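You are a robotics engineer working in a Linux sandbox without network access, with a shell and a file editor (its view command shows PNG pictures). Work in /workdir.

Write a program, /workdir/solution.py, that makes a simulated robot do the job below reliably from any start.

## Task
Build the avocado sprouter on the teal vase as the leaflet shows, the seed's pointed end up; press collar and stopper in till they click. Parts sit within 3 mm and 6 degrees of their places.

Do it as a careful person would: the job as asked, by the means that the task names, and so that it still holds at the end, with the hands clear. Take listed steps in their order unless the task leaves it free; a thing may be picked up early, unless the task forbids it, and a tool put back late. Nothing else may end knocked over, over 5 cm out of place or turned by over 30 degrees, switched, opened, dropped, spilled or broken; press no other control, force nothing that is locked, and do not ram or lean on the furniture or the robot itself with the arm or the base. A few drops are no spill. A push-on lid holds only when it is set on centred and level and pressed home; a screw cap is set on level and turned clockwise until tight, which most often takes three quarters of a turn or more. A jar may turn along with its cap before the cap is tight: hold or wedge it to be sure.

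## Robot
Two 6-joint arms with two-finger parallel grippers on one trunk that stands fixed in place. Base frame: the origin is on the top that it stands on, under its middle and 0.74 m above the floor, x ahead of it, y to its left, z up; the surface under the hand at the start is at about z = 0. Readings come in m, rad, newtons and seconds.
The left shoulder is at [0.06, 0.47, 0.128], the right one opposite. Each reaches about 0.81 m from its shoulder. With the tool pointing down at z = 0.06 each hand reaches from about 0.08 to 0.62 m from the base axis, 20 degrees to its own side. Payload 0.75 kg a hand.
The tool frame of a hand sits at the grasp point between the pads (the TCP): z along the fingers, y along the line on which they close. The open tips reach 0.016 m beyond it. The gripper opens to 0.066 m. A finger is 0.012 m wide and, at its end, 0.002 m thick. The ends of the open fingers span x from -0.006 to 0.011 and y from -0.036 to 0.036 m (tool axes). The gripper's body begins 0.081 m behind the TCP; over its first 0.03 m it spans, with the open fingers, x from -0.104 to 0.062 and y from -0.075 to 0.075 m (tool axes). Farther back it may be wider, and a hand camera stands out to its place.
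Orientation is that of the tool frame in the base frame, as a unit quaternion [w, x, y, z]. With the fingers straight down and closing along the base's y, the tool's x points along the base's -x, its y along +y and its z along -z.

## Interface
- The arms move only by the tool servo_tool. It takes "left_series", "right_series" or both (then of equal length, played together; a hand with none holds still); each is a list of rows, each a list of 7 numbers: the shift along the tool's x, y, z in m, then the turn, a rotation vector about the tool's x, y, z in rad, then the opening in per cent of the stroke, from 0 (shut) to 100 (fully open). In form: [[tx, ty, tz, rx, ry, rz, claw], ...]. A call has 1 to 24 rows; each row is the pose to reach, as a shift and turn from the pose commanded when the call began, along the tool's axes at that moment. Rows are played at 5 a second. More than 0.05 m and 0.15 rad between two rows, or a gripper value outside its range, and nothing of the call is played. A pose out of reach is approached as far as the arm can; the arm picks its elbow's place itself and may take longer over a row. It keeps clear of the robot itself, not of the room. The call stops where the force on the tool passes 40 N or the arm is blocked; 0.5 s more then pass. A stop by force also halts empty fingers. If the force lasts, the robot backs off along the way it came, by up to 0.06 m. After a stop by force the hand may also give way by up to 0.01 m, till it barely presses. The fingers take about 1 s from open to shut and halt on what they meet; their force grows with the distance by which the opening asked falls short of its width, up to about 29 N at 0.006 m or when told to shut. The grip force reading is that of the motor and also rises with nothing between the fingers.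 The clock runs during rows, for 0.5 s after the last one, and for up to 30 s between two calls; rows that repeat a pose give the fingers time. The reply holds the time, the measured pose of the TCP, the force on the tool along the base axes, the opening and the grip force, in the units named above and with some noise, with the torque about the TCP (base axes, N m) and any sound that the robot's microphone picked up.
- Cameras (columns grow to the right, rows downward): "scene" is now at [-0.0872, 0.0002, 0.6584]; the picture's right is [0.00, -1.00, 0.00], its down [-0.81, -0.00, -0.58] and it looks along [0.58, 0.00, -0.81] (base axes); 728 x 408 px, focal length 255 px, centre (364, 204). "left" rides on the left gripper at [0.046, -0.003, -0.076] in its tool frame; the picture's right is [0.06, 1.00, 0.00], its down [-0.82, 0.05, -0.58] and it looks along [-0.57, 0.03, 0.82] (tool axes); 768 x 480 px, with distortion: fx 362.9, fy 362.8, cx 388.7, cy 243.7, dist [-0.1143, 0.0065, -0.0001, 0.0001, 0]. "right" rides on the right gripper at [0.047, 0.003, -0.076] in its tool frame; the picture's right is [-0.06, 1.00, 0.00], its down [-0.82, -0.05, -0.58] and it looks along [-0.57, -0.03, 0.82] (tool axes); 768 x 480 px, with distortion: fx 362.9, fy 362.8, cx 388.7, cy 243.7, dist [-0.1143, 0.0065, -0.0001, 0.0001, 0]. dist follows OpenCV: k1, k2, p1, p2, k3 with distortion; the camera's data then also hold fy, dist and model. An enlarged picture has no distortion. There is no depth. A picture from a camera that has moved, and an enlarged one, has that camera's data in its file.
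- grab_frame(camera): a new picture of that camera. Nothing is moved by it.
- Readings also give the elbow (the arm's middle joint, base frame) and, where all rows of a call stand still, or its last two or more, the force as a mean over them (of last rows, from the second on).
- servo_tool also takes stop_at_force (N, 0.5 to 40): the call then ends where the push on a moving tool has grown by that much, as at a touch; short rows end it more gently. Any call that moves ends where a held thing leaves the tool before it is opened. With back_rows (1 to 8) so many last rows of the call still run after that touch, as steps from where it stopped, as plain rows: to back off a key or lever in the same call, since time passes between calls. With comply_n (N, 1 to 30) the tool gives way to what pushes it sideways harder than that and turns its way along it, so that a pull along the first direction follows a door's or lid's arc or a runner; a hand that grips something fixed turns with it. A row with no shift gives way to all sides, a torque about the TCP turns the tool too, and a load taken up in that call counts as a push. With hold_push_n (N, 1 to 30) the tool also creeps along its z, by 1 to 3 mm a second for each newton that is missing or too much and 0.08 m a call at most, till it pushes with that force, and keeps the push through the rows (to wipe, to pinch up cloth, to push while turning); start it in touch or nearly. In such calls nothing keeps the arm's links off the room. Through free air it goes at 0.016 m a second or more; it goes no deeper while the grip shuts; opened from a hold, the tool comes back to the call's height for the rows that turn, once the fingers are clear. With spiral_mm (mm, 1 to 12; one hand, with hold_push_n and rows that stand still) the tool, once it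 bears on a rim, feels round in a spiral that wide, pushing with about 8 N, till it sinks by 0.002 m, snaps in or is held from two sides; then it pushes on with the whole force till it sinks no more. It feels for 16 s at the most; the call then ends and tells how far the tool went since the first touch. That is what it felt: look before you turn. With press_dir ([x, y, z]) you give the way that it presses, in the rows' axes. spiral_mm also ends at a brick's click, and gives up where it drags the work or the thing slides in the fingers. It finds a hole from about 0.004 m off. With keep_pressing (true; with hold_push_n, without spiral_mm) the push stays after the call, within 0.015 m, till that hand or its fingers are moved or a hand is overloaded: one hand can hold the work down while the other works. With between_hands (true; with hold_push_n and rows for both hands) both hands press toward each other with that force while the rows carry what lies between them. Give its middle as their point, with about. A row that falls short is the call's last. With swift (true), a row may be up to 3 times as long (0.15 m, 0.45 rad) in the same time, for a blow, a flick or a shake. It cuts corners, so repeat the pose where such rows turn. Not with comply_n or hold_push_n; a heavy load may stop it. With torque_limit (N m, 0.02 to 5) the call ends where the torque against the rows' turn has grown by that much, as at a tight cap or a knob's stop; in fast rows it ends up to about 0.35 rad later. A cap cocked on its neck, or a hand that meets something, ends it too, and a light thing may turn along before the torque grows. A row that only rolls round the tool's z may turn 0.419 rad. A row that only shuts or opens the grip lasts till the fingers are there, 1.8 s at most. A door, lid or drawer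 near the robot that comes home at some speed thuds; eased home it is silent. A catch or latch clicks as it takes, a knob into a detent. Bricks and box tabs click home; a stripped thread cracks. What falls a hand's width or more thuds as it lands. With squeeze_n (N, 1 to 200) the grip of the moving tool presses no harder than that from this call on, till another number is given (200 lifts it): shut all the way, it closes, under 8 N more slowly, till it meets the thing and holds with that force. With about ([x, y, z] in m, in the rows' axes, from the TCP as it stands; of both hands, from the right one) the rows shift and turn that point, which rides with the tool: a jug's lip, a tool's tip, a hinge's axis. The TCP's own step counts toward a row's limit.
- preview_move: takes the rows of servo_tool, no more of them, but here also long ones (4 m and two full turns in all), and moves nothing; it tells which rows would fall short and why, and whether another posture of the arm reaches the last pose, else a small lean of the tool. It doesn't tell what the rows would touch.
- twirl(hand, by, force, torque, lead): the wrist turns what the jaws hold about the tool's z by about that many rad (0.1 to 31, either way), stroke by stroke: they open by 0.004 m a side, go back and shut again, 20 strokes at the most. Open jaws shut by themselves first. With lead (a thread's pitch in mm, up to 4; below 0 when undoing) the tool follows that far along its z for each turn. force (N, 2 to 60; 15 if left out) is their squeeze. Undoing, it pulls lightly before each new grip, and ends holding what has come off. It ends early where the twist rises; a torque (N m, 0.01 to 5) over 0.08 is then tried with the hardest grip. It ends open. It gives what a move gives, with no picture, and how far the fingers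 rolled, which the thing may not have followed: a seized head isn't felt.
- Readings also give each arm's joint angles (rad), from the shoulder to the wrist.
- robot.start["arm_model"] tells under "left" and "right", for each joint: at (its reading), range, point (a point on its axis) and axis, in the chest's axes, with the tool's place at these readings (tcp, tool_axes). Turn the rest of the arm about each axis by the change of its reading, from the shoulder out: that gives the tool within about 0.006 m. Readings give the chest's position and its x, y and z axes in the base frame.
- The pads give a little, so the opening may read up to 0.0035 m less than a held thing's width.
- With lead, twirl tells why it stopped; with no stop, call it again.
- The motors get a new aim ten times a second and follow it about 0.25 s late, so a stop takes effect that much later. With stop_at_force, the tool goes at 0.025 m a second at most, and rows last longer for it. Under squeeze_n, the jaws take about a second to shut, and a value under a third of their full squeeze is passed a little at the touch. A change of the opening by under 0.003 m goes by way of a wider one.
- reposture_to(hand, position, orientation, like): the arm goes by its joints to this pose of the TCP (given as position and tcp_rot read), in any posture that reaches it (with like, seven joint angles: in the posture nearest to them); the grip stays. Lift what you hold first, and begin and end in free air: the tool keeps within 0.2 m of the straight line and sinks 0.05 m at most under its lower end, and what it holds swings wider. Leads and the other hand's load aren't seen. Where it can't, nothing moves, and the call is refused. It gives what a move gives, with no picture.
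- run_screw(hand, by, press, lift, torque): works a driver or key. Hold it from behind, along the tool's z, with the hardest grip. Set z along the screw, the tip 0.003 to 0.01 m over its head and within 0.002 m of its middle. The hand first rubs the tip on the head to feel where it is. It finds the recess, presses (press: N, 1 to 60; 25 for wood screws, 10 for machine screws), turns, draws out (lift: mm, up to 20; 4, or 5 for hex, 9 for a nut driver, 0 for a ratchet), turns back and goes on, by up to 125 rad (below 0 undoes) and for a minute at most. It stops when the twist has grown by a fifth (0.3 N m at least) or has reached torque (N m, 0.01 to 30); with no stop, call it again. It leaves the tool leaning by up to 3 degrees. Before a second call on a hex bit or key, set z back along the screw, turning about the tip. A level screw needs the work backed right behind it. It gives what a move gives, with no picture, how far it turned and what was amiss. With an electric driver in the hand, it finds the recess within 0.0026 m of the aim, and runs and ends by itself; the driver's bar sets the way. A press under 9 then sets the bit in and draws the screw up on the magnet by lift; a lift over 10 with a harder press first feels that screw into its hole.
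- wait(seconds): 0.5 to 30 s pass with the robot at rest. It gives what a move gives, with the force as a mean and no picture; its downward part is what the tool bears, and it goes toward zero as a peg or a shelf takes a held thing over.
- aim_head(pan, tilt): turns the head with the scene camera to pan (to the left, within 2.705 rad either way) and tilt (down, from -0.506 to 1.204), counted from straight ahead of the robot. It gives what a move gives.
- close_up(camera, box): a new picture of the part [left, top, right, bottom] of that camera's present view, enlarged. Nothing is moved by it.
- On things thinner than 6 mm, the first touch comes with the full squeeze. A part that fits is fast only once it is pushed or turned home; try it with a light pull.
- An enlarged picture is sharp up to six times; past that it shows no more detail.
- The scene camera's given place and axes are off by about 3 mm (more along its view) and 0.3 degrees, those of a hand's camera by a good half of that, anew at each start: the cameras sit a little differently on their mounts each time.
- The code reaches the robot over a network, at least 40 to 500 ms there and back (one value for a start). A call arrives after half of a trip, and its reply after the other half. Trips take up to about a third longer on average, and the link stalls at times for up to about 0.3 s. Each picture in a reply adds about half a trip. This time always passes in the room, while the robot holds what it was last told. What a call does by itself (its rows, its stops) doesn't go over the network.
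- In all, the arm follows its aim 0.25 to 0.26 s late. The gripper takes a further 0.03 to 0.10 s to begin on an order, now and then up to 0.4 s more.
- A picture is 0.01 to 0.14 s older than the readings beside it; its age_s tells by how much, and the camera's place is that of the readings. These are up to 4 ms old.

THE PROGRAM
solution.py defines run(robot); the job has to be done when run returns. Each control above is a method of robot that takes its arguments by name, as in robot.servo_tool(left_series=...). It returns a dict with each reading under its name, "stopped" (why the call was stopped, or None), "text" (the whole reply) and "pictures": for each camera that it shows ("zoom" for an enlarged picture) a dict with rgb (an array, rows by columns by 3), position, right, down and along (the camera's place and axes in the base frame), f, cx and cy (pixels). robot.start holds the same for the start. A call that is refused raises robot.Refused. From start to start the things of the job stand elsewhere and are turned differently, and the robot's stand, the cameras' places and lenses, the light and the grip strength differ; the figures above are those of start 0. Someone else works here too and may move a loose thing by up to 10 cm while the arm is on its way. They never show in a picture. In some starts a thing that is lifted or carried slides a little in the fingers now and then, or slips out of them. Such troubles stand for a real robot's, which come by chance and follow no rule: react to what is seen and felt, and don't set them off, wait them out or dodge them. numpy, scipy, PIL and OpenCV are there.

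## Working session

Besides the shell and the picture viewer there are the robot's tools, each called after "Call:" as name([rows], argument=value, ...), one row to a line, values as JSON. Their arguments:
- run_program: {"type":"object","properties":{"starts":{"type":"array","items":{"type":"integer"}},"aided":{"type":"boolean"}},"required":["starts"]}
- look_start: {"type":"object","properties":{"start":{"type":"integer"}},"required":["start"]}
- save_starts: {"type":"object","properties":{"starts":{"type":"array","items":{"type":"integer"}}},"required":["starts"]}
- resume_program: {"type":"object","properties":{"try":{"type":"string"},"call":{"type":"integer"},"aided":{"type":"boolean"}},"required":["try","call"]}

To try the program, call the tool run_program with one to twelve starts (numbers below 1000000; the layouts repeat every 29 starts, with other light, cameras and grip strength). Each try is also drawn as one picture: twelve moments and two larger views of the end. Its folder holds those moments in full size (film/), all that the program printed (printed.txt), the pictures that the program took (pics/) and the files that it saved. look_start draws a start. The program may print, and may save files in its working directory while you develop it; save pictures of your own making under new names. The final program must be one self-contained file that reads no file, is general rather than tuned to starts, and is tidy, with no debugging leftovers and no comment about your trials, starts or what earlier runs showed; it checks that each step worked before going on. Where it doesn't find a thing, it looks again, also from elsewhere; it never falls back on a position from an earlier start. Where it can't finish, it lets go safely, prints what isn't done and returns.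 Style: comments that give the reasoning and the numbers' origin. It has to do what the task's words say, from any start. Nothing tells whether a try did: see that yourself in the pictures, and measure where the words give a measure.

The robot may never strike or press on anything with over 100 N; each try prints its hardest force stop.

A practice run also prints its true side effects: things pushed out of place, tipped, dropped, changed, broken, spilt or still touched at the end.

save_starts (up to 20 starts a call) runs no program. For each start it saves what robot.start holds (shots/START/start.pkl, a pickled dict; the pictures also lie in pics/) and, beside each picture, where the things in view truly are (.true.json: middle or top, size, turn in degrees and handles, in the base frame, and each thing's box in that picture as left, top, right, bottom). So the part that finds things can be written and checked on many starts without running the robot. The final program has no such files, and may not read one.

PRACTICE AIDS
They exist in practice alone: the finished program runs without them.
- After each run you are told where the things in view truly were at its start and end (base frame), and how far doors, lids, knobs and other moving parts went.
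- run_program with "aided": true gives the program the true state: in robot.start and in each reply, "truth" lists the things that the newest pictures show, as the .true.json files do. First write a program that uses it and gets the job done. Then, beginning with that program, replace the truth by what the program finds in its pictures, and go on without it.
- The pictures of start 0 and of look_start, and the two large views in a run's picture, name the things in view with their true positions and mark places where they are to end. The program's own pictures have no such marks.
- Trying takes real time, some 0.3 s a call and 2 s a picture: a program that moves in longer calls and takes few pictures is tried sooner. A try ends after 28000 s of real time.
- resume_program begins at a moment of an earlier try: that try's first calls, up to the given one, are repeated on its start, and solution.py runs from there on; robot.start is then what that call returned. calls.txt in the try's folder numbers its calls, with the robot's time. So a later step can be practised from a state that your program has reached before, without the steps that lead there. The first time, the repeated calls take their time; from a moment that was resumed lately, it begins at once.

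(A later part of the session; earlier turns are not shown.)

```bash
cd /workdir && cat src/30_fit.py src/40_arm.py
```

```text
# ------------------------------------------------------------------ fitting parts to pictures

FOUND = 0.45  # a part's score is 0.6 to 1 where it is, and under 0.3 on the bare table
FINEST = 0.3 * MM  # about how true the parts' sections are


def score_of(body):
    return body.score


def edge_pixels(view, points, across):
    """Where edge points show, and the way that their edges run in the picture."""
    pixels = view.project(points)
    ahead = view.project(points + 1e-4 * np.cross(across, unit(view.p - points)))
    return pixels, unit(ahead - pixels)


def slide(bodies, view, reach, others=(), plane=LEVEL):
    """Each body moved in a plane, by up to reach, to where most of its edges meet one that
    runs the same way. This is good to a millimetre or two, which is near enough for fit."""
    shrink = min(1.0, 1.3 / (view.scale(bodies[0].middle) * MM))
    small, usable = (cv2.resize(image, None, fx=shrink, fy=shrink, interpolation=cv2.INTER_AREA)
                     for image in (view.log, view.open))
    down, right = np.gradient(blur(small, 0.6), axis=(0, 1))
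    # Squared as complex numbers, slopes are the same whichever side of the edge is brighter.
    ways = ((down - 1j * right) ** 2).sum(2) * (cv2.erode(usable, disc(2)) > 0.99)
    # An edge counts by how it stands out from the slopes beside it, so a soft shadow's hardly does.
    steep = np.abs(ways)
    ways *= np.clip(steep / (blur(steep, 1.5) + 1e-9) - 0.8, 0, 1) / (steep + 0.04 ** 2)
    field = blur(np.dstack([ways.real, ways.imag]).astype(np.float32), 1.3)
    count = 2 * int(reach / (1.3 * MM)) + 1
    shifts = level_grid([-reach, -reach], (count, count), 2 * reach / (count - 1))
    shifts = shifts.reshape(-1, 3)[:, :2] @ plane
    moved = []
    for body in bodies:
        points, across = (part[::2] for part in body.edges(view, others))
        if len(points) > 8:
            along = (edge_pixels(view, points, across)[1] @ [1, 1j]) ** 2
            found = sample(field, (view.project(points + shifts[:, None]) + 0.5) * shrink - 0.5)
            match = (found[..., 0] @ along.real + found[..., 1] @ along.imag) / len(points)
            body = Body(body.shape, body.p + shifts[np.argmax(match)], body.axis, match.max())
        moved.append(body)
    return moved


def edge_offsets(view, points, across, reach):
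    """How far (m) across each edge point the picture's nearest good edge lies, and its weight."""
    pixels, along = edge_pixels(view, points, across)
    normal = along[:, ::-1] * [1, -1]
    gain = ((view.project(points + 1e-4 * across) - pixels) * normal).sum(1) / 1e-4
    spread = np.maximum(reach * np.abs(gain), 0.8)
    half = int(np.clip(2.2 * np.median(spread), 14, 45)) + 5
    steps = np.arange(-half, half + 1)
    line = pixels[:, None] + steps[:, None] * normal[:, None]
    run = int(np.clip(np.median(np.abs(gain)) * MM, 2, 4))  # about a millimetre either way
    colour = np.mean([sample(view.log, line + k * along[:, None]) for k in range(-run, run + 1)], 0)
    # The wider slope is taken off, so that soft shadows and wood grain count for little.
    kernel = np.array([[0.15, 0.2, -0.35, -0.55, 0, 0.55, 0.35, -0.2, -0.15]], np.float32)
    strength = length(cv2.filter2D(colour, -1, kernel))
    usable = cv2.erode(sample(view.open, line), np.ones((1, 9), np.uint8)) > 0.99
    before, here, after = strength[:, 3:-5], strength[:, 4:-4], strength[:, 5:-3]
    # The kernel rings beside a strong edge; only the strongest answer within 4 px is a peak.
    highest = cv2.dilate(strength, np.ones((1, 9), np.uint8))[:, 4:-4]
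    peak = (here >= before) & (here > after) & (here > 0.55 * highest) & usable[:, 4:-4]
    noise = np.percentile(here, 30) + 0.002
    clear = here ** 4 / (here ** 4 + (3.5 * noise) ** 4)
    worth = peak * clear * np.exp(-0.5 * (steps[4:-4] / spread[:, None]) ** 2)
    best = np.arange(len(points)), np.argmax(worth * here ** 0.3, 1)
    bend = np.minimum(before[best] + after[best] - 2 * here[best], -1e-6)
    offset = steps[4:-4][best[1]] + np.clip((before[best] - after[best]) / (2 * bend), -1, 1)
    return offset / gain, peak[best] * clear[best]


def edge_width(window, scale):
    """How far (m) an edge may miss and still count; never much under a pixel."""
    return max(window / 2, 0.7 / scale)


def fit(guess, views, shift, lean, reach=2.5 * MM, others=()):
    """Pull a body onto its edges in the views. shift (m) and lean (rad) tell how far the
    guess may be off along and about the base axes; as matrices, along their columns."""
    slack = np.zeros((6, 6))
    for block, given in ((slice(0, 3), shift), (slice(3, 6), lean)):
        slack[block, block] = given if np.ndim(given) == 2 else np.eye(3) * given
    body, state = Body(guess.shape, guess.p, guess.axis), np.zeros(6)
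    for window in np.geomspace(reach, FINEST, 6):
        rows, misses, weights, widths = [], [], [], []
        for view in views:
            points, across = body.edges(view, others)
            if len(points) < 8:
                continue
            miss, weight = edge_offsets(view, points, across, window)
            rows.append(np.c_[across, np.cross(points - body.middle, across)] @ slack)
            misses.append(miss)
            weights.append(weight)
            widths.append(np.full(len(miss), edge_width(window, view.scale(body.middle))))
        if not rows:
            return body
        rows, misses, weights, widths = map(np.concatenate, (rows, misses, weights, widths))
        step = np.zeros(6)
        for _ in range(5):
            trust = weights / (1 + ((misses - rows @ step) / widths) ** 2)
            # Neighbouring points err together, so about nine of them count as one.
            weighted = rows.T * trust / (3 * widths) ** 2
            step = np.linalg.solve(weighted @ rows + np.eye(6), weighted @ misses - state)
        state += step
        change = slack @ state
        axis = turn(change[3:]) @ guess.axis
        score = np.mean(weights * (np.abs(misses - rows @ step) < 1.6 * widths))
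        body = Body(guess.shape, guess.middle + change[:3] - axis * guess.shape.height / 2,
                    axis, score)
    return body


def refit(guess, views, shift, lean, tips, others=(), plane=LEVEL):
    """Like fit, but the part may also have slid in a plane and tipped by one of the rotation
    vectors tips. That is believed only where it fits clearly better."""
    found = fit(guess, views, shift, lean, others=others)
    tipped = [Body(guess.shape, guess.middle - axis * guess.shape.height / 2, axis)
              for axis in turn(tips) @ guess.axis]
    tipped = sorted(slide(tipped, views[0], 12 * MM, others, plane), key=score_of)[-3:]
    rival = max((fit(body, views, 2.5 * shift, 2.5 * lean, others=others) for body in tipped),
                key=score_of)
    log("      refit", round(found.score, 2), round(rival.score, 2))  # DEBUG
    return rival if rival.score > found.score + 0.07 else found


def vouched(body, view, others):
    """The body with a stricter score, for telling whether it is there at all. An edge that
    another thing explains proves nothing, and a few edges alone would fit almost anything."""
    points, across = body.edges(view, others)
    scale = view.scale(body.middle)
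    for other in others:
        theirs = view.project(other.edges(view, [thing for thing in others if thing is not other])[0])
        own = (length(view.project(points)[:, None] - theirs) > 1.5 * MM * scale).all(1)
        points, across = points[own], across[own]
    if len(points) < 8:
        return Body(body.shape, body.p, body.axis)
    miss, weight = edge_offsets(view, points, across, FINEST)
    return Body(body.shape, body.p, body.axis, weight @ (np.abs(miss) < 1.6 * edge_width(FINEST, scale))
                / max(len(points), 0.5 * len(body.facing(view.p)[0])))


# ------------------------------------------------------------------ the arms

STROKE = 66 * MM
# Half the band (rad) in which each joint's friction holds it against its command, a little
# under what reversing the joint shows, so that making up for it never overshoots.
STICTION = np.array([1.5, 9.5, 5.0, 1.5, 2.0, 1.5]) * 1e-3
MOST_TILT = 3 * DEG  # half of what the task allows a part
# Joint ranges used: inside the stops, and off the stretched elbow and the straight wrist,
# where the robot's own solver would fall short.
JOINT_LOW = np.array([-2.6, -1.2, 0.55, -1.75, 0.25, -2.85])
JOINT_HIGH = np.array([2.6, 1.12, 2.9, 1.75, 2.08, 2.85])
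# Per arm: the six joints' offsets, the shift and tilt of its foot, and the shift and turn of
# the camera on its mount. These are their usual sizes, which put a hand 2 to 6 degrees off.
ARM_DOUBT = np.repeat([DEG, 3 * DEG, 2.5 * MM, 0.35 * DEG, 1.2 * MM, 0.2 * DEG], 3)
# Corners of the +y finger's tip and root in the tool frame, with y counted from its pad;
# triangulated from the hand camera at four openings.
FINGER = np.array([[-0.8, 0, 15], [8.4, 0, 15.6], [-0.8, 1.7, 15], [8.4, 1.7, 15.6],
                   [-22.4, 4.8, -51.6], [22, 4.8, -51.6], [-22, 20, -51.6], [22.5, 29.8, -51.6]]) * MM
PAD = np.array([3.8, 0, 12]) * MM  # where the pads bear, in the tool frame


class Link:
    """The robot's calls, with a refusal as a setback and with an ear on the catches."""

    def __init__(self, robot):
        self.robot, self.start = robot, robot.start
        self.clicks = 0  # catches that have snapped in and have not popped out again

    def call(self, name, **arguments):
        try:
            reply = getattr(self.robot, name)(**arguments)
        except self.robot.Refused as refusal:
            raise Setback(f"{name} was refused: {refusal}") from refusal
        for sound in (reply.get("heard") or "").split(", "):
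            self.clicks = max(0, self.clicks + {"snap": 1, "pop": -1}.get(sound, 0))
        return reply

    def picture(self, camera, box=None):
        if box is None:
            return View(self.call("grab_frame", camera=camera)["pictures"][camera])
        box = [int(value) for value in box]
        return View(self.call("close_up", camera=camera, box=box)["pictures"]["zoom"])


class Fingers:
    """The outline of both fingers in the tool frame, in a form that fit takes for a shape."""
    height = 0.0

    def __init__(self, width):
        self.corners = np.array([(FINGER + [0, width / 2, 0]) * [1, side, 1] for side in (-1, 1)])

    def edges(self, eye):
        starts = self.corners[:, [0, 0, 3]]
        runs = (self.corners[:, [1, 4, 7]] - starts) * [[0.85], [0.4], [0.4]]
        points = starts + np.multiply.outer(np.linspace(0.15, 1, 20), runs)
        return points.reshape(-1, 3), unit(np.cross(runs, eye - points)).reshape(-1, 3)

    @staticmethod
    def hides(points, eye):
        return np.zeros(len(points), bool)


def hand_axes(yaw, pitch):
    """The tool pointing down, then leant by pitch to point along yaw, with the camera below."""
    return about_z(yaw) @ about_y(np.pi - np.asarray(pitch))


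class Chain:
    """An arm's links. Joints are kept with the right arm's signs, which makes both arms alike."""

    def __init__(self, start, side):
        model = start["arm_model"][side]
        points = np.array(model["point"] + [model["tcp"]]) + start["chest position"]
        sign = np.sign(model["axis"][0][2])
        self.signs = np.array([sign, 1, 1, sign, 1, sign])
        self.shoulder, self.stand = points[1], np.eye(3)
        self.links = length(np.diff(points[[1, 3, 5, 7]], axis=0))
        upper = about_z(-sign * model["at"][0]) @ (points[3] - points[1])
        self.crook = np.arctan2(upper[0], upper[2]) - model["at"][1]

    def frames(self, q):
        """Shoulder, elbow, wrist and TCP, the six joint axes and the tool's axes."""
        waist = self.stand @ about_z(q[..., 0])
        forearm = waist @ about_y(q[..., 1] + q[..., 2]) @ about_z(q[..., 3])
        tool = forearm @ about_y(q[..., 4]) @ about_z(q[..., 5])
        elbow = self.shoulder + (waist @ about_y(q[..., 1] + self.crook))[..., 2] * self.links[0]
        wrist = elbow + forearm[..., 2] * self.links[1]
        points = [self.shoulder + 0 * elbow, elbow, wrist, wrist + tool[..., 2] * self.links[2]]
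        axes = [waist[..., 2], waist[..., 1], waist[..., 1],
                forearm[..., 2], forearm[..., 1], tool[..., 2]]
        return np.stack(points, -2), np.stack(axes, -2), tool

    def forward(self, q):
        points, _, tool = self.frames(q)
        return points[..., 3, :], tool

    def inverse(self, p, R):
        """Joints for a pose, elbow up; a pose out of reach gives the stretched elbow."""
        upper, fore, hand = self.links
        wrist, R = (p - R[..., 2] * hand - self.shoulder) @ self.stand, self.stand.T @ R
        waist = np.arctan2(wrist[..., 1], wrist[..., 0])
        cosine = np.clip((length(wrist) ** 2 - upper ** 2 - fore ** 2) / (2 * upper * fore), -1, 1)
        bend = np.arccos(cosine)
        lean = np.arctan2(length(wrist[..., :2]), wrist[..., 2]) \
            - np.arctan2(fore * np.sin(bend), upper + fore * cosine)
        M = np.swapaxes(about_z(waist) @ about_y(lean + bend), -1, -2) @ R
        return np.stack([waist, lean - self.crook, bend + self.crook,
                         np.arctan2(M[..., 1, 2], M[..., 0, 2]),
                         np.arccos(np.clip(M[..., 2, 2], -1, 1)),
                         np.arctan2(M[..., 2, 1], -M[..., 2, 0])], -1)

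    def sharpen(self, q, p, R, doubt):
        """Joint readings come rounded to 0.1 degree; the pose, read to 0.1 mm, refines them."""
        points, axes, tool = self.frames(q)
        slopes = np.c_[np.cross(axes, points[3] - points[[0, 0, 1, 2, 2, 2]]), axes]
        weight = 1 / np.repeat([0.05 * MM, doubt], 3)
        miss = np.r_[np.r_[p - points[3], turn_vector(R @ tool.T)] * weight, np.zeros(6)]
        return q + np.linalg.lstsq(np.r_[(slopes * weight).T, np.eye(6) / 1e-3], miss, rcond=None)[0]


class Arm(Chain):
    """One arm. Its poses and joints are the true ones; the motors' are called read."""

    def __init__(self, link, side):
        super().__init__(link.start, side)
        self.link, self.side = link, side
        self.nominal = Chain(link.start, side)  # as the robot believes it to be
        self.errors, self.calibrated = np.zeros(len(ARM_DOUBT)), False
        self.opening = STROKE
        self.load = None  # the held part, in the tool frame
        self.note(link.start)
        self.aim = self.read.copy()  # the joints last commanded
        self.wound = np.zeros(6)  # how far each command leads its joint
        self.lens = View(link.start["pictures"][side])
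        p, R = self.nominal.forward(self.read)
        self.mount = R.T @ (self.lens.p - p), R.T @ self.lens.R  # the camera in the tool frame
        self.remount = np.zeros(3)  # how far it truly sits from there

    def adopt(self, errors):
        self.errors = errors
        self.shoulder, self.stand = self.nominal.shoulder + errors[6:9], turn(errors[9:12])

    def camera(self, read, errors=None):
        """The camera's true pose at these readings; either may be a stack of several."""
        offsets, *errors = np.split(self.errors if errors is None else errors, [6, 9, 12, 15], -1)
        (p, R), shoulder = self.nominal.forward(read + offsets), self.nominal.shoulder
        p = p + apply(R, self.mount[0] + self.remount + errors[2])
        return (shoulder + errors[0] + apply(turn(errors[1]), p - shoulder),
                turn(errors[1]) @ R @ turn(errors[3]) @ self.mount[1])

    def read_joints(self, q):
        return q - self.errors[:6]

    def leeway(self, q):
        """How far (rad) the nearest joint is from the end of its range."""
        read = self.read_joints(q)
        return np.minimum(read - JOINT_LOW, JOINT_HIGH - read).min(-1)

    @property
    def joints(self):
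        return self.read + self.errors[:6]

    @property
    def pose(self):
        return self.forward(self.joints)

    @property
    def holding(self):
        """Whether the fingers are still as far apart as the load could keep them."""
        return self.width > 0.7 * self.load.shape.radius

    @property
    def claw(self):
        return float(np.clip(100 * self.opening / STROKE, 0, 100))

    def note(self, reply):
        w, *xyz = reply[self.side + "_tcp_rot"]
        q = np.array(reply[self.side + "_joint angles"])[[0, 1, 3, 4, 5, 6]] * self.signs
        self.read = self.nominal.sharpen(q, np.array(reply[self.side + "_position"]),
                                         Rotation.from_quat([*xyz, w]).as_matrix(), 1e-3)
        self.width = reply[self.side + "_grip_width"]
        self.force = np.array(reply[self.side + "_wrist_force"])
        self.stopped = reply["stopped"] or ("out of reach" if "short" in reply["text"] else None)

    def rows(self, aims):
        """Rows that lead from the present command through the given read joints."""
        p0, R0 = self.nominal.forward(self.aim)
        return [[*map(float, R0.T @ (p - p0)), *map(float, turn_vector(R0.T @ R)), self.claw]
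                for p, R in zip(*self.nominal.forward(np.array(aims)))]

    def servo(self, rows):
        self.note(self.link.call("servo_tool", **{self.side + "_series": rows}))

    def play(self, aims):
        """Command the given read joints, one a row."""
        for first in range(0, len(aims), 24):
            batch, before = aims[first:first + 24], self.read
            self.servo(self.rows(batch))
            if self.stopped:
                # After a stop the robot takes up its command from where the arm is.
                self.aim, self.wound = self.read.copy(), np.zeros(6)
                raise Setback(f"the {self.side} arm was stopped: {self.stopped}")
            self.wound = np.clip(self.wound + (batch[-1] - self.aim) - (self.read - before),
                                 -STICTION, STICTION)
            last = batch[-1] - (batch[-4] if len(batch) > 3 else self.aim)
            driven = (np.abs(self.read - before) > 0.004) & (np.abs(last) > 0.004)
            self.wound[driven] = (np.sign(last) * STICTION)[driven]
            self.aim = np.array(batch[-1])

    def follow(self, path, speed=0.15):
        """Run through true joints at about speed (m/s), easing in and out."""
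        path = between(np.r_[[self.read], self.read_joints(np.array(path))], 0.02)
        p, R = self.nominal.forward(path)
        # A row lasts 0.2 s; the 0.11 rad keep it under the 0.15 that a row may turn.
        cost = np.max([length(np.diff(p, axis=0)) / (0.2 * speed),
                       length(turn_vector(np.swapaxes(R[:-1], 1, 2) @ R[1:])) / 0.11,
                       np.abs(np.diff(path, axis=0)).max(1) / 0.13], 0)
        run = np.r_[0, np.cumsum(cost)]
        pace = np.r_[0.4, np.ones(int(np.ceil(run[-1]))), 0.55, 0.25, 0.08, 0]
        at = np.cumsum(pace) * run[-1] / pace.sum()
        stations = np.stack([np.interp(at, run, joint) for joint in path.T], -1)
        aims, lead = [], self.wound
        for station, step in zip(stations, np.diff(stations, axis=0, prepend=[self.read])):
            lead = np.clip(lead + step / 0.002 * STICTION, -STICTION, STICTION)
            aims.append(station + lead)
        self.play(aims)
        # In free air the command leads by the friction alone; this keeps errors from adding up.
        self.aim = self.read + self.wound

    def glide(self, p, R, speed=0.04):
        """A straight move of the TCP."""
        now_p, now_R = self.pose
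        shares = np.linspace(0, 1, 3 + int(length(p - now_p) / 0.01))[1:]
        self.follow(self.inverse(now_p + np.outer(shares, p - now_p),
                                 turn(np.outer(shares, turn_vector(R @ now_R.T))) @ now_R), speed)

    def bend(self):
        """Draw a stretched arm in, level and slowly, since its joints move fast there."""
        for _ in range(4):
            if self.read[2] < 0.85:
                p, R = self.nominal.forward(self.aim)
                step = R.T @ (2 * MM * UP - 5 * MM * heading(self.read[0]))
                self.servo([[*map(float, step * k), 0, 0, 0, self.claw]
                            for k in (1, 2, 3, 4, 5, 6, 6)])
                self.aim = self.read.copy()

    def tip(self, pose=None):
        """The point that has to be placed exactly: the held part's foot, or else the pads."""
        p, R = pose or self.pose
        return p + R @ (PAD if self.load is None else self.load.p)

    def flexed(self, q, shift, weights=1.0, first=2):
        """True joints that shift the tip from q by the elbow and wrist (or the wrist) alone."""
        goal, q, probes = self.tip(self.forward(q)) + shift, q.copy(), np.eye(6)[first:5] * 1e-4
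        for _ in range(3):
            tip = self.tip(self.forward(q))
            slopes = (self.tip(self.forward(q + probes)) - tip) / 1e-4 * weights
            q[first:5] += np.linalg.lstsq(slopes.T, (goal - tip) * weights, rcond=None)[0]
        return q

    def tilt(self, q, R):
        return length(turn_vector(self.forward(q)[1] @ R.T))

    def nudge(self, shift, R, stir=0.0):
        """One short move of the tip, in two circles of radius stir if that is given. The heavy
        joints stick and then jump by millimetres, so they rest, and the hand leans a little
        off the axes R instead."""
        now = self.joints
        goal = self.flexed(now, shift)
        if -0.006 < (goal - now)[2] * np.sign(self.wound[2]) < 0 and abs(shift[2]) < MM:
            goal = self.flexed(now, shift, np.array([1, 1, 0.3]), 3)
        if self.tilt(goal, R) > MOST_TILT:
            goal = self.inverse(self.tip() + shift - self.tip((0, R)), R)
        miss = self.read_joints(goal) - self.read
        # Joints that are within a milliradian are left as they are wound, except for the
        # shoulder, which would give way as soon as the elbow moves.
        need = np.clip((np.abs(miss) - 0.0007) / 0.001, 0, 1)
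        step = miss + need * (np.sign(miss) * STICTION - self.wound)
        step[1] -= (1 - need[1]) * self.wound[1]
        count = 10 if stir else 1 + int(np.abs(step).max() / 0.02)
        rows = np.arange(1, count + 2)
        aims = self.aim + np.outer(np.minimum(rows / count, 1), step)
        if stir:
            levers = length(self.tip() - self.frames(now)[0][2]) * np.array([np.sin(now[4]), 1])
            swell = np.minimum(np.minimum(rows, count + 1 - rows) / 2, 1)[:, None]
            aims[:, 3:5] += swell * heading(rows * 4 * np.pi / count)[:, :2] \
                * (stir / levers + STICTION[3:5])
        before = self.tip(), self.read  # DEBUG
        self.play(aims)
        log("    nudge", np.round(shift / MM, 1), "err", np.round((self.tip() - before[0] - shift) / MM, 1), "want", np.round(miss[:5] * 1e3, 1), "got", np.round((self.read - before[1])[:5] * 1e3, 1), "F", self.force)  # DEBUG

    def settle(self, goal, R, within):
        """Nudge the tip to goal, to within so much along the base's axes."""
        for step in range(10):
            miss = goal - self.tip()
            # Every move lands some 0.6 mm off by chance, so the demand eases as they add up.
            if length(miss / within) < 1 + 0.12 * step:
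                return
            if miss[2] < 0 and self.force[2] > 18:  # more than friction shows
                raise Setback(f"the {self.side} hand has come down on something")
            self.nudge((0.75 if length(miss) > 1.5 * MM else 0.55) * miss, R)

    def grip(self, opening):
        self.opening = opening
        self.play([self.aim] * 3)

    def sight_fingers(self):
        """The camera sits some 2 mm off on its mount; where the fingers show tells how."""
        view = self.link.picture(self.side, [150, 60, 620, 354])
        view.p, view.R = self.mount
        fingers, = slide([Body(Fingers(self.width), np.zeros(3))], view, 8 * MM)
        fingers = fit(fingers, [view], 3 * MM, 0, reach=1.5 * MM)
        log("fingers", self.side, np.round(fingers.p / MM, 1), fingers.score)  # DEBUG
        if fingers.score > 0.8:
            self.remount = -fingers.p
        return fingers.score > 0.8

    def mask_fingers(self, view):
        view.p, view.R = self.mount[0] + self.remount, self.mount[1]
        shares = np.linspace(0, 1, 9)[:, None, None, None]
        for corners in Fingers(self.width).corners:
            view.open[grown(view.covered(corners * shares + corners[:, None] * (1 - shares)), 2)] = 0
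        view.p, view.R = self.camera(self.read)
        return view

    def look(self, box=None):
        """A picture of this hand's camera, or of a part of its view."""
        view = self.link.picture(self.side, box)
        # The arm creeps on after a move, so its joints are read anew from the camera's pose.
        R = view.R @ self.mount[1].T
        log("     creep", np.round(R.T @ (view.p - R @ self.mount[0] - self.nominal.forward(self.read)[0]) / MM, 1))  # DEBUG
        view.read = self.read = self.nominal.sharpen(self.read, view.p - R @ self.mount[0], R, 3e-4)
        return self.mask_fingers(view)

    def look_at(self, *bodies):
        """An enlarged picture of these bodies."""
        points = np.concatenate([body.surface() for body in bodies])
        pixels, size = self.lens.project(points, self.camera(self.read)), self.lens.size
        low = np.clip(pixels.min(0) - 35, 0, size - 100)
        high = np.clip(pixels.max(0) + 35, low + 100, size)
        return self.look([*low, *high])


def between(path, step):
    """The path with points put in, so that no joint moves more than step between two."""
    pieces = [np.linspace(a, b, 2 + int(np.abs(b - a).max() / step))[1:]
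              for a, b in zip(path[:-1], path[1:])]
    return np.concatenate([[path[0]], *pieces])
```

```bash
cd /workdir && cat src/50_calib.py src/60_room.py
```

```text
# ------------------------------------------------------------------ calibration on the wood grain

MAP_LOW, MAP_COUNT = np.array([-0.1, -0.64]), (760, 1180)  # the table, in cells of 1 mm
SCENE_DOUBT = np.repeat([3 * MM, 0.3 * DEG], 3)  # the scene camera's, from the data sheet

Record = namedtuple("Record", "arm read rays places firm whiten")


def tints(view):
    """Red over green and green over blue as logarithms, which shade leaves alone, and where
    the picture is bright enough to tell them."""
    colour = blur(view.rgb.astype(np.float32), 1.0) + 2
    return np.log(colour[..., :2] / colour[..., 1:]), (colour.max(2) > 42) & (view.open > 0)


def wood_tint(view, places):
    """The tint that this camera gives the table; colours are judged against it."""
    tint, bright = tints(view)
    values = sample(np.dstack([tint, bright]).astype(np.float32), view.project(places[None]))[0]
    values = values[values[:, 2] > 0.99, :2]
    return np.median(values, 0) if len(values) > 50 else None


def on_map(image, places):
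    return sample(image, (places[..., 1::-1] - np.float32(MAP_LOW[::-1])) / MM)


def grain(view, wood, cells, pose=None):
    """The wood's grain as seen at the cells of a millimetre grid, and where it is seen."""
    pixels = view.project(cells, pose)
    seen = (sample(wood, pixels) > 0.99).astype(np.float32)

    def mean(image, width):
        return blur(image * seen, width) / np.maximum(blur(seen, width), 1e-3)

    # The grain's lines lie some 8 mm apart; shadows are broader and noise is finer.
    shade = sample(view.log.mean(2), pixels)
    lines = mean(shade, 1.2) - mean(shade, 5)
    return lines * seen / np.sqrt(mean(lines ** 2, 15) + 0.005 ** 2), seen


def bare_wood(view):
    tint, bright = tints(view)
    wood = bright & (np.abs(tint - view.wood) < [0.14, 0.3]).all(2)
    return cv2.erode(wood.astype(np.float32), np.ones((7, 7), np.uint8))


class Calibration:
    """The hands truly stand degrees off their readings. Matching the table's grain in hand
    pictures against the scene camera's map of it gives all cameras' and joints' errors."""

    def __init__(self, arms):
        self.arms = arms
        self.scene_errors = np.zeros(6)
        self.records = []
        self.wood = {}  # by camera
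        self.eye = self.lines = self.seen = self.bare = None

    def chart(self, plan, bare):
        """Make the map, from a picture that has not been corrected yet."""
        keep("chart", plan, bare)  # DEBUG
        self.eye = plan.p
        self.lines, self.seen = grain(plan, bare_wood(plan) * bare, plan.cells)
        self.bare = plan.cells[::8, ::8][self.seen[::8, ::8] > 0]

    def correct(self, view):
        """Give a picture of the scene camera its calibrated pose."""
        view.p, view.R = view.p + self.scene_errors[:3], turn(self.scene_errors[3:]) @ view.R
        view.wood = self.wood.get("scene")
        return view

    def _true_places(self, places, errors):
        """Where places on the map truly lie."""
        errors = errors[..., None, :]
        return on_plane(self.eye + errors[..., :3], apply(turn(errors[..., 3:]), places - self.eye))

    def drift(self, place):
        """How far the table's true place lies from this place on the map."""
        place = place[None] * [1, 1, 0]
        return (self._true_places(place, self.scene_errors) - place)[0]

    @staticmethod
    def _patch(pose):
        """A grid on the table below a hand camera."""
        p, R = pose
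        half = min(0.24, 1.4 * p[2])
        return level_grid(p[:2] + R[:2, 2] * p[2] - half, [int(2 * half / MM)] * 2, MM)

    def _search(self, view, wood, pivot, doubt):
        """The likeliest pose of a camera that is off about its TCP by doubt times 4 degrees and
        8 mm. One line of grain is much like the next, so thousands of random poses each climb
        to a better match of their own, and the worse ones drop out round by round."""
        cells = self._patch((view.p, view.R))
        lines = grain(view, wood, cells)[0] * on_map(self.seen, cells)
        chance = np.random.default_rng(len(self.records))
        picks = chance.permutation(np.flatnonzero(np.abs(lines) > 0.8))[:400]
        if len(picks) < 400:
            return view.p, view.R
        rays, signs = cells.reshape(-1, 3)[picks] - view.p, np.sign(lines.ravel()[picks])
        focus = view.p + rays.mean(0)  # turns about this point keep the middle of a match

        def poses(changes):
            R = turn(changes[:, 3:])
            return focus + changes[:, :3] + R @ (view.p - focus), R

        def likeness(changes, count):
            scores = []
            for batch in np.array_split(changes.reshape(-1, 6), 1 + changes.size // 12000):
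                p, R = map(np.float32, poses(batch))
                places = on_plane(p[:, None], np.float32(rays[:count]) @ np.swapaxes(R, 1, 2))
                scores.append(on_map(self.lines, places) @ signs[:count])
            return np.concatenate(scores).reshape(changes.shape[:-1])

        changes = chance.normal(size=(100000, 6)) * np.repeat([8 * MM, 4 * DEG], 3)
        changes *= doubt * np.linspace(0, 1.5, len(changes))[:, None] ** 0.25
        changes[:, :3] += np.cross(changes[:, 3:], focus - pivot) - self.drift(focus)
        changes = changes[np.argsort(-likeness(changes, 120))[:3000]]
        strides = np.outer(np.linspace(0, 1, 8), np.repeat([1.8 * MM, 0.6 * DEG], 3))
        while len(changes) > 1:
            brood = changes[:, None] + chance.normal(size=(len(changes), 8, 6)) * strides
            scores = likeness(brood, 400)
            better = np.argsort(-scores.max(1))[:int(0.6 * len(changes))]
            changes = brood[better, scores[better].argmax(1)]
        p, R = poses(changes)
        return p[0], R[0] @ view.R

    def _align(self, view, wood, pose):
        """Slide the picture onto the map. Gives how alike they then are and, for each tile of
        the table, a ray of the camera, its place on the map and how firmly the grain fixes it."""
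        p, R = pose
        for soften in (2.5, 1.2, 0.6):
            cells = self._patch((p, R))
            lines, seen = grain(view, wood, cells, (p, R))
            mine, theirs = (np.dstack([image, *np.gradient(image, MM)])
                            for image in (blur(lines, soften), blur(self.lines, soften)))
            theirs = np.dstack([theirs, self.seen])
            use = cv2.erode(seen, np.ones((5, 5), np.uint8))[::3, ::3] > 0
            if use.sum() < 600:
                return 0.0, None
            mine, rays = mine[::3, ::3][use], (cells[::3, ::3][use] - p) @ R
            for _ in range(8):
                way = rays @ R.T
                places = on_plane(p, way)
                there = on_map(theirs, places[None])[0]
                miss = mine[:, 0] - there[:, 0]
                weight = (there[:, 3] > 0.99) / (1 + (miss / 0.7) ** 2)
                rows = []
                for slope in (mine[:, 1:3], there[:, 1:3]):
                    slope = np.c_[slope, -(slope * way[:, :2]).sum(1) / way[:, 2]]
                    rows.append(np.c_[slope, np.cross(places - p, slope)])
                # Slopes that the two pictures do not share are noise. Left in, they would
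                # brake the slide along the grain, where the true slopes are slight.
                shared, odd = (rows[0] + rows[1]) / 2, (rows[0] - rows[1]) / 2
                firm, noise = (shared.T * weight) @ shared, (odd.T * weight) @ odd
                most = np.abs(np.linalg.eigvals(np.linalg.solve(firm + np.eye(6), noise))).max()
                step = np.linalg.solve(firm - noise * 0.85 / max(most, 0.85) + np.eye(6),
                                       shared.T @ (weight * miss))
                p, R = p + step[:3], turn(step[3:]) @ R
                if p[2] < 0.02 or length(p - pose[0]) > 0.06:
                    return 0.0, None
        if np.count_nonzero(weight) < 600:
            return 0.0, None
        tiles = np.unique(np.floor(places[:, :2] / (len(cells) * MM / 8)), axis=0,
                          return_inverse=True)[1].ravel()
        ties = []
        for tile in np.flatnonzero(np.bincount(tiles, weight > 0) > 40):
            at = (tiles == tile) & (weight > 0)
            if np.corrcoef(mine[at, 0], there[at, 0])[0, 1] < 0.7:
                continue
            firm = (mine[at, 1:3].T * weight[at]) @ there[at, 1:3]
            values, ways = np.linalg.eigh((firm + firm.T) / 2)
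            values = np.maximum(values, 0.01 * abs(values[1]))
            pull = (mine[at, 1:3] + there[at, 1:3]).T @ (weight * miss)[at] / 2
            place = places[at].mean(0)
            doubt = np.sqrt(4 / values + (0.15 * MM) ** 2)
            ties.append(((place - p) @ R, place + np.r_[ways @ (pull @ ways / values), 0],
                         (ways / doubt).T))
        if len(ties) < 6:
            return 0.0, None
        alike = np.corrcoef(mine[weight > 0, 0], there[weight > 0, 0])[0, 1]
        return alike, [np.array(column) for column in zip(*ties)]

    def learnt(self, arm):
        return sum(record.arm is arm for record in self.records)

    def learn(self, arm, view):
        """Add a hand picture to the calibration, if its grain is recognised."""
        keep("learn", arm.side, view, arm.mount, arm.remount)  # DEBUG
        if self.wood.get(arm.side) is None:
            self.wood[arm.side] = wood_tint(view, self.bare)
        view.wood = self.wood[arm.side]
        if view.wood is None:
            return
        wood = bare_wood(view)
        # Three pictures tie an arm down to a few millimetres.
        doubt = 1.0 if self.learnt(arm) < 3 else 0.3
        alike, ties = self._align(view, wood, self._search(view, wood, arm.pose[0], doubt))
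        log("learn", arm.side, round(alike, 2), len(ties[0]) if ties else 0, end=" ")  # DEBUG
        if alike < 0.7:  # a true match gives about 0.9
            log()  # DEBUG
            return
        rays, places, firm = ties
        # The joint model leaves about 0.3 mm and 0.05 degrees of each pose unexplained.
        nudges = np.diag([0.3 * MM] * 3 + [0.05 * DEG] * 3)[:, None]
        way = rays @ view.R.T
        loose = apply(firm, (on_plane(view.p + nudges[..., :3], apply(turn(nudges[..., 3:]), way))
                             - on_plane(view.p, way))[..., :2]).reshape(6, -1)
        values, ways = np.linalg.eigh(np.eye(loose.shape[1]) + loose.T @ loose)
        self.records.append(Record(arm, view.read, rays, places, firm,
                                   ways / np.sqrt(values) @ ways.T))
        # A match that is a whole line off leaves ten times the gaps that a true one does.
        while self.records and max(gaps := self._solve()) > 1.5:
            log("DROP", np.round(gaps, 1), end=" ")  # DEBUG
            del self.records[np.argmax(gaps)]
        p0, R0 = arm.camera(view.read)  # DEBUG
        log("moved", np.round((p0 - view.p) / MM, 1), np.round(turn_vector(R0 @ view.R.T) / DEG, 2), "rms", np.round(gaps[-1], 2), np.round(max(gaps), 2))  # DEBUG

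    def _misses(self, errors):
        """Per record and row of errors, the weighted gaps between its rays and their places."""
        own = dict(zip(self.arms, np.split(errors[:, 6:], 2, 1)))
        for arm, read, rays, places, firm, whiten in self.records:
            p, R = arm.camera(read, own[arm])
            gap = on_plane(p[:, None], rays @ np.swapaxes(R, 1, 2)) \
                - self._true_places(places, errors[:, :6])
            yield apply(firm, gap[..., :2]).reshape(len(errors), -1) @ whiten

    def _solve(self):
        """Fit all errors to all records; gives the mean gap that is left in each."""
        doubt = np.r_[SCENE_DOUBT, ARM_DOUBT, ARM_DOUBT]
        state = np.concatenate([self.scene_errors] + [arm.errors for arm in self.arms]) / doubt
        probes = np.r_[np.zeros((1, len(state))), np.eye(len(state)) * 1e-3]
        for _ in range(8):
            parts = list(self._misses((state + probes) * doubt))
            misses = np.concatenate(parts, 1)
            slopes = (misses[1:] - misses[0]) / 1e-3
            weighted = slopes / np.sqrt(1 + misses[0] ** 2)
            step = np.linalg.solve(weighted @ slopes.T + np.eye(len(state)),
                                   -weighted @ misses[0] - state)
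            state += step
            if np.abs(step).max() < 0.005:
                break
        self.scene_errors, *own = np.split(state * doubt, [6, 6 + len(ARM_DOUBT)])
        for arm, errors in zip(self.arms, own):
            arm.adopt(errors)
        return [np.sqrt(np.mean(part[0] ** 2)) for part in parts]


# ------------------------------------------------------------------ keeping clear

TRAY_HALF = np.array([90, 120]) * MM
TRAY_FLOOR, TRAY_RIM, TRAY_WALL = 5 * MM, 14.5 * MM, 8 * MM
LEAFLET_WIDTH, LEAFLET_DEPTH, LEAFLET_TOP, LEAFLET_SLOPE = 0.42, 0.2, 0.265, 60 * DEG
WALL_AHEAD, WALL_RIGHT = 0.61, -0.625  # the table stands in a corner of the room
# Joints with the hand high over the arm's own side of the table, out of the head's view.
PARKED = np.array([0, -0.45, 1.55, 0, 1.7, 0])
STRAY = 0.1  # how far someone else may move a loose thing
POLE_FOOT, ARM_FOOT = 0.055, 0.11
POLE = np.array([[0, 0, 0], [-0.13, 0, 0.65]])  # the mast that carries the head
# Balls (x, y, z, radius in mm) round the gripper's rail, its camera, the bracket opposite
# and its motor, in the tool frame; read off pictures of the hand.
GRIPPER = np.array(
    [(x, y, -92, 17) for x in (-20, -2, 16) for y in range(-62, 63, 25)]
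    + [(51, 0, -84, 14), (-80, 0, -122, 33), (-45, 0, -135, 18)]
    + [(0, 0, z, 36) for z in (-130, -165, -200)]) * MM


def box_gap(local, half):
    """Signed distance to a box about the origin, in any number of dimensions."""
    beyond = np.abs(local) - half
    return length(np.maximum(beyond, 0)) + np.minimum(beyond.max(-1), 0)


def drum_gap(points, foot, axis, radius, height):
    along = (points - foot) @ axis
    out = length(points - foot - along[..., None] * axis)
    return box_gap(np.stack([out, along - height / 2], -1), [radius, height / 2])


def rod_gap(points, start, end, radius):
    share = np.clip((points - start) @ (end - start) / length(end - start) ** 2, 0, 1)
    return length(points - start - share[..., None] * (end - start)) - radius


def finger_balls(opening):
    """Points along the edges of both fingers, closest at the tips, and their carriages."""
    shares = np.array([0, 0.08, 0.17, 0.3, 0.45, 0.62, 0.8, 1])[:, None, None]
    points = (FINGER[:4] + shares * (FINGER[4:8] - FINGER[:4])).reshape(-1, 3)
    balls = np.r_[np.c_[points, np.zeros(len(points))],
                  np.array([(-10, 10, -65, 17), (15, 10, -65, 17)]) * MM] + [0, opening / 2, 0, 0]
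    return np.r_[balls, balls * [1, -1, 1, 1]]


def body_balls(body):
    """Points round a body's foot, waist and top."""
    ring = heading(np.arange(8) * np.pi / 4) @ swing(UP, body.axis).T * body.shape.radius
    points = np.concatenate([ring + body.at(share * body.shape.height) for share in (0, 0.5, 1)])
    return np.c_[points, np.zeros(len(points))]


class Room:
    """What is known to stand on the table, and how near an arm comes to it."""

    def __init__(self, arms):
        self.arms = arms
        self.bodies = {}  # by shape; a held part is its arm's load instead
        self.built = []  # the parts that are on the vase
        self.tray = None  # its middle and its axes
        self.leaflet = None  # the middle of its front edge and its axes
        self.shunned = []  # hand poses from which a step has failed

    def enter(self, body):
        """Note where a part is or, for a pile, all of its members."""
        if isinstance(body.shape, Pile):
            for shape, member in body.shape.members.items():
                self.bodies[shape] = Body(shape, body.at(member.p[2]))
        else:
            self.bodies[body.shape] = body

    def where(self, shape):
        if shape not in self.bodies:
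            raise Setback(f"the {shape.name} was not found")
        return self.bodies[shape]

    def pile(self):
        return Body(Pile(self.built), self.where(VASE).p * [1, 1, 0])

    def seat(self, shape):
        """The part in its place."""
        support, height = SEATS[shape]
        return Body(shape, self.where(support).at(height))

    def loose(self):
        """The parts that lie about, in the leaflet's order."""
        return [self.bodies[shape] for shape in PARTS[len(self.built):] if shape in self.bodies]

    def perched(self):
        """Those of them that are on the vase without being in their seats."""
        return [body for body in self.loose() if body.middle[2] > VASE.height - 0.02]

    def loads(self):
        return [arm.load.carried(*arm.pose) for arm in self.arms if arm.load]

    def lacks(self, shape):
        return shape not in [*self.bodies, *(load.shape for load in self.loads())]

    def near(self, shape, point):
        """The other things that could hide a part at this point."""
        return [body for body in self.bodies.values()
                if body.shape is not shape and length(body.middle - point) < 0.25]

    def beyond_tray(self, points):
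        if self.tray is None:
            return 1 + 0 * points[..., 2]
        return box_gap(((points - self.tray[0]) @ self.tray[1])[..., :2], TRAY_HALF)

    def floor(self, points):
        """The height of what a part at these points stands on."""
        return TRAY_FLOOR * (self.beyond_tray(points) < 0)

    def gaps(self, points, skip=(), stray=0.0):
        """Distance from points to the nearest thing other than the table and the arms' links."""
        gaps = [WALL_AHEAD - points[..., 0], points[..., 1] - WALL_RIGHT,
                drum_gap(points, POLE[0], UP, POLE_FOOT, 0.035), rod_gap(points, *POLE, 0.035)]
        for arm in self.arms:
            foot = arm.shoulder * [1, 1, 0]
            gaps += [drum_gap(points, foot, UP, ARM_FOOT, 0.012), drum_gap(points, foot, UP, 0.075, 0.15)]
        for shape, body in self.bodies.items():
            if shape not in skip:
                gaps += [drum_gap(points, body.at(low), body.axis, radius, high - low)
                         for radius, low, high in shape.drums]
            if stray:
                gaps.append(drum_gap(points, body.middle * [1, 1, 0], UP, shape.radius + stray,
                                     body.surface()[:, 2].max() - 15 * MM))
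        across_rim = np.stack([self.beyond_tray(points) + TRAY_WALL / 2, points[..., 2]], -1)
        gaps.append(box_gap(across_rim, [TRAY_WALL / 2, TRAY_RIM]))
        if self.leaflet is not None:
            local = (points - self.leaflet[0]) @ self.leaflet[1]
            gaps.append(np.maximum(
                local @ [-np.sin(LEAFLET_SLOPE), 0, np.cos(LEAFLET_SLOPE)],
                box_gap(local - [LEAFLET_DEPTH / 2, 0, 0],
                        [LEAFLET_DEPTH / 2, LEAFLET_WIDTH / 2, LEAFLET_TOP])))
        return np.min(gaps, 0)

    @staticmethod
    def balls(arm, q, opening, load=None):
        """For each row of true joints, the middles of balls that hold arm, hand and load,
        and their radii."""
        # The fingers are placed to a millimetre; the rest is given 6 mm more.
        in_hand = np.concatenate([finger_balls(opening), GRIPPER + [0, 0, 0, 6 * MM]]
                                 + ([body_balls(load)] if load else []))
        joints, _, tool = arm.frames(q)
        hand = joints[..., 3:, :] + in_hand[:, :3] @ np.swapaxes(tool, -1, -2)
        shares = np.linspace(0.2, 1, 6)[:, None]
        links = [joints[..., i:i + 1, :] * (1 - shares) + joints[..., i + 1:i + 2, :] * shares
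                 for i in (0, 1)]
        # The upper arm's lower half stands over its own foot and can meet nothing.
        # Its top is crooked, and the crook stands out behind the elbow.
        crook = arm.shoulder + (about_z(q[..., :1]) @ about_y(q[..., 1:2]))[..., 2] * arm.links[0]
        points = np.concatenate([hand, links[0][..., 3:, :], links[1], crook], -2)
        return points, np.r_[in_hand[:, 3], [0.045] * 9, 0.055]

    def ball_gaps(self, arm, q, opening, load=None, skip=(), stray=0.0):
        points, radii = self.balls(arm, q, opening, load)
        gaps = np.minimum(self.gaps(points, skip, stray), points[..., 2] - self.floor(points))
        for other in self.arms:
            if other is not arm:
                joints = other.frames(other.joints)[0]
                for start, end, radius in zip(joints, joints[1:], (0.05, 0.05, 0.11)):
                    gaps = np.minimum(gaps, rod_gap(points, start, end, radius))
        return gaps - radii

    def clearance(self, arm, q, stray=0.0):
        """The least gap round the arm and its hand as that now is."""
        return self.ball_gaps(arm, q, max(arm.opening, arm.width), arm.load, (), stray).min(-1)

    def admits(self, arm, q, margin):
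        return (arm.leeway(q) > 0) & (self.clearance(arm, q) > margin)

    def shafts(self, arm, q):
        """Clear ways straight up from q, of several lengths."""
        p, R = arm.forward(q)
        path = np.r_[[q], arm.inverse(p + np.outer(np.arange(1, 26) * 0.01, UP), R)]
        gaps, leeway = self.clearance(arm, path), arm.leeway(path)
        # Close to a thing or to a joint's end, a shaft only has to come no closer than its foot.
        clear = (gaps > min(gaps[0] - MM, 5 * MM)) & (leeway > min(leeway[0] - 0.01, 0))
        top = np.cumprod(clear).sum()
        return [path[:count] for count in np.unique(np.minimum([1, 3, 6, 10, 14, 19, 26], top))]

    def route(self, arm, goal):
        """The shortest clear way found to the true joints goal, and its speed. Its first leg
        goes straight up and across, if need be drawn in, and its second straight down."""
        ways, downs = [], self.shafts(arm, goal)
        for up in self.shafts(arm, arm.joints):
            for down in downs:
                a, b = up[-1], down[-1]
                high = [np.r_[q[0], PARKED[1:5], (a[5] + b[5]) / 2] for q in (a, b)]
                arches = [[(a + b) / 2 - [0, lift, 0, 0, 0, 0]] for lift in (0, 0.1, 0.25)]
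                for vias in (*arches, [np.mean(high, 0)], high):
                    ways.append((up, np.array([a, *vias, b]), down[::-1]))

        def effort(way):
            """The way's length; a load is best carried low, from where a fall does least harm."""
            p = arm.forward(np.r_[way[0][:1], way[1], way[2][-1:]])[0]
            return length(np.diff(p, axis=0)) @ (1 + bool(arm.load) * 10 * (p[1:, 2] + p[:-1, 2]))

        ways.sort(key=effort)
        # Where it can, the arm passes over all places that a thing may have been moved to.
        # At speed the soft joints cut corners by up to 2 cm.
        for stray, margin, speed in ((STRAY, 25 * MM, 0.15), (0, 25 * MM, 0.15), (0, 12 * MM, 0.06)):
            for up, across, down in ways:
                ends = self.clearance(arm, across[[0, -1]], stray)
                if ends.min() < 0:
                    continue
                path = between(across, 0.03)
                run = np.r_[0, np.cumsum(length(np.diff(arm.forward(path)[0], axis=0)))]
                ramps = np.minimum(ends[0] + 0.3 * run, ends[1] + 0.3 * (run[-1] - run))
                if (self.clearance(arm, path, stray) > np.minimum(margin, ramps - MM)).all():
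                    log("  route", arm.side, stray, margin, len(up), len(across), len(down))  # DEBUG
                    return np.r_[up, across], down, speed
        raise Setback(f"no clear way for the {arm.side} arm")
```

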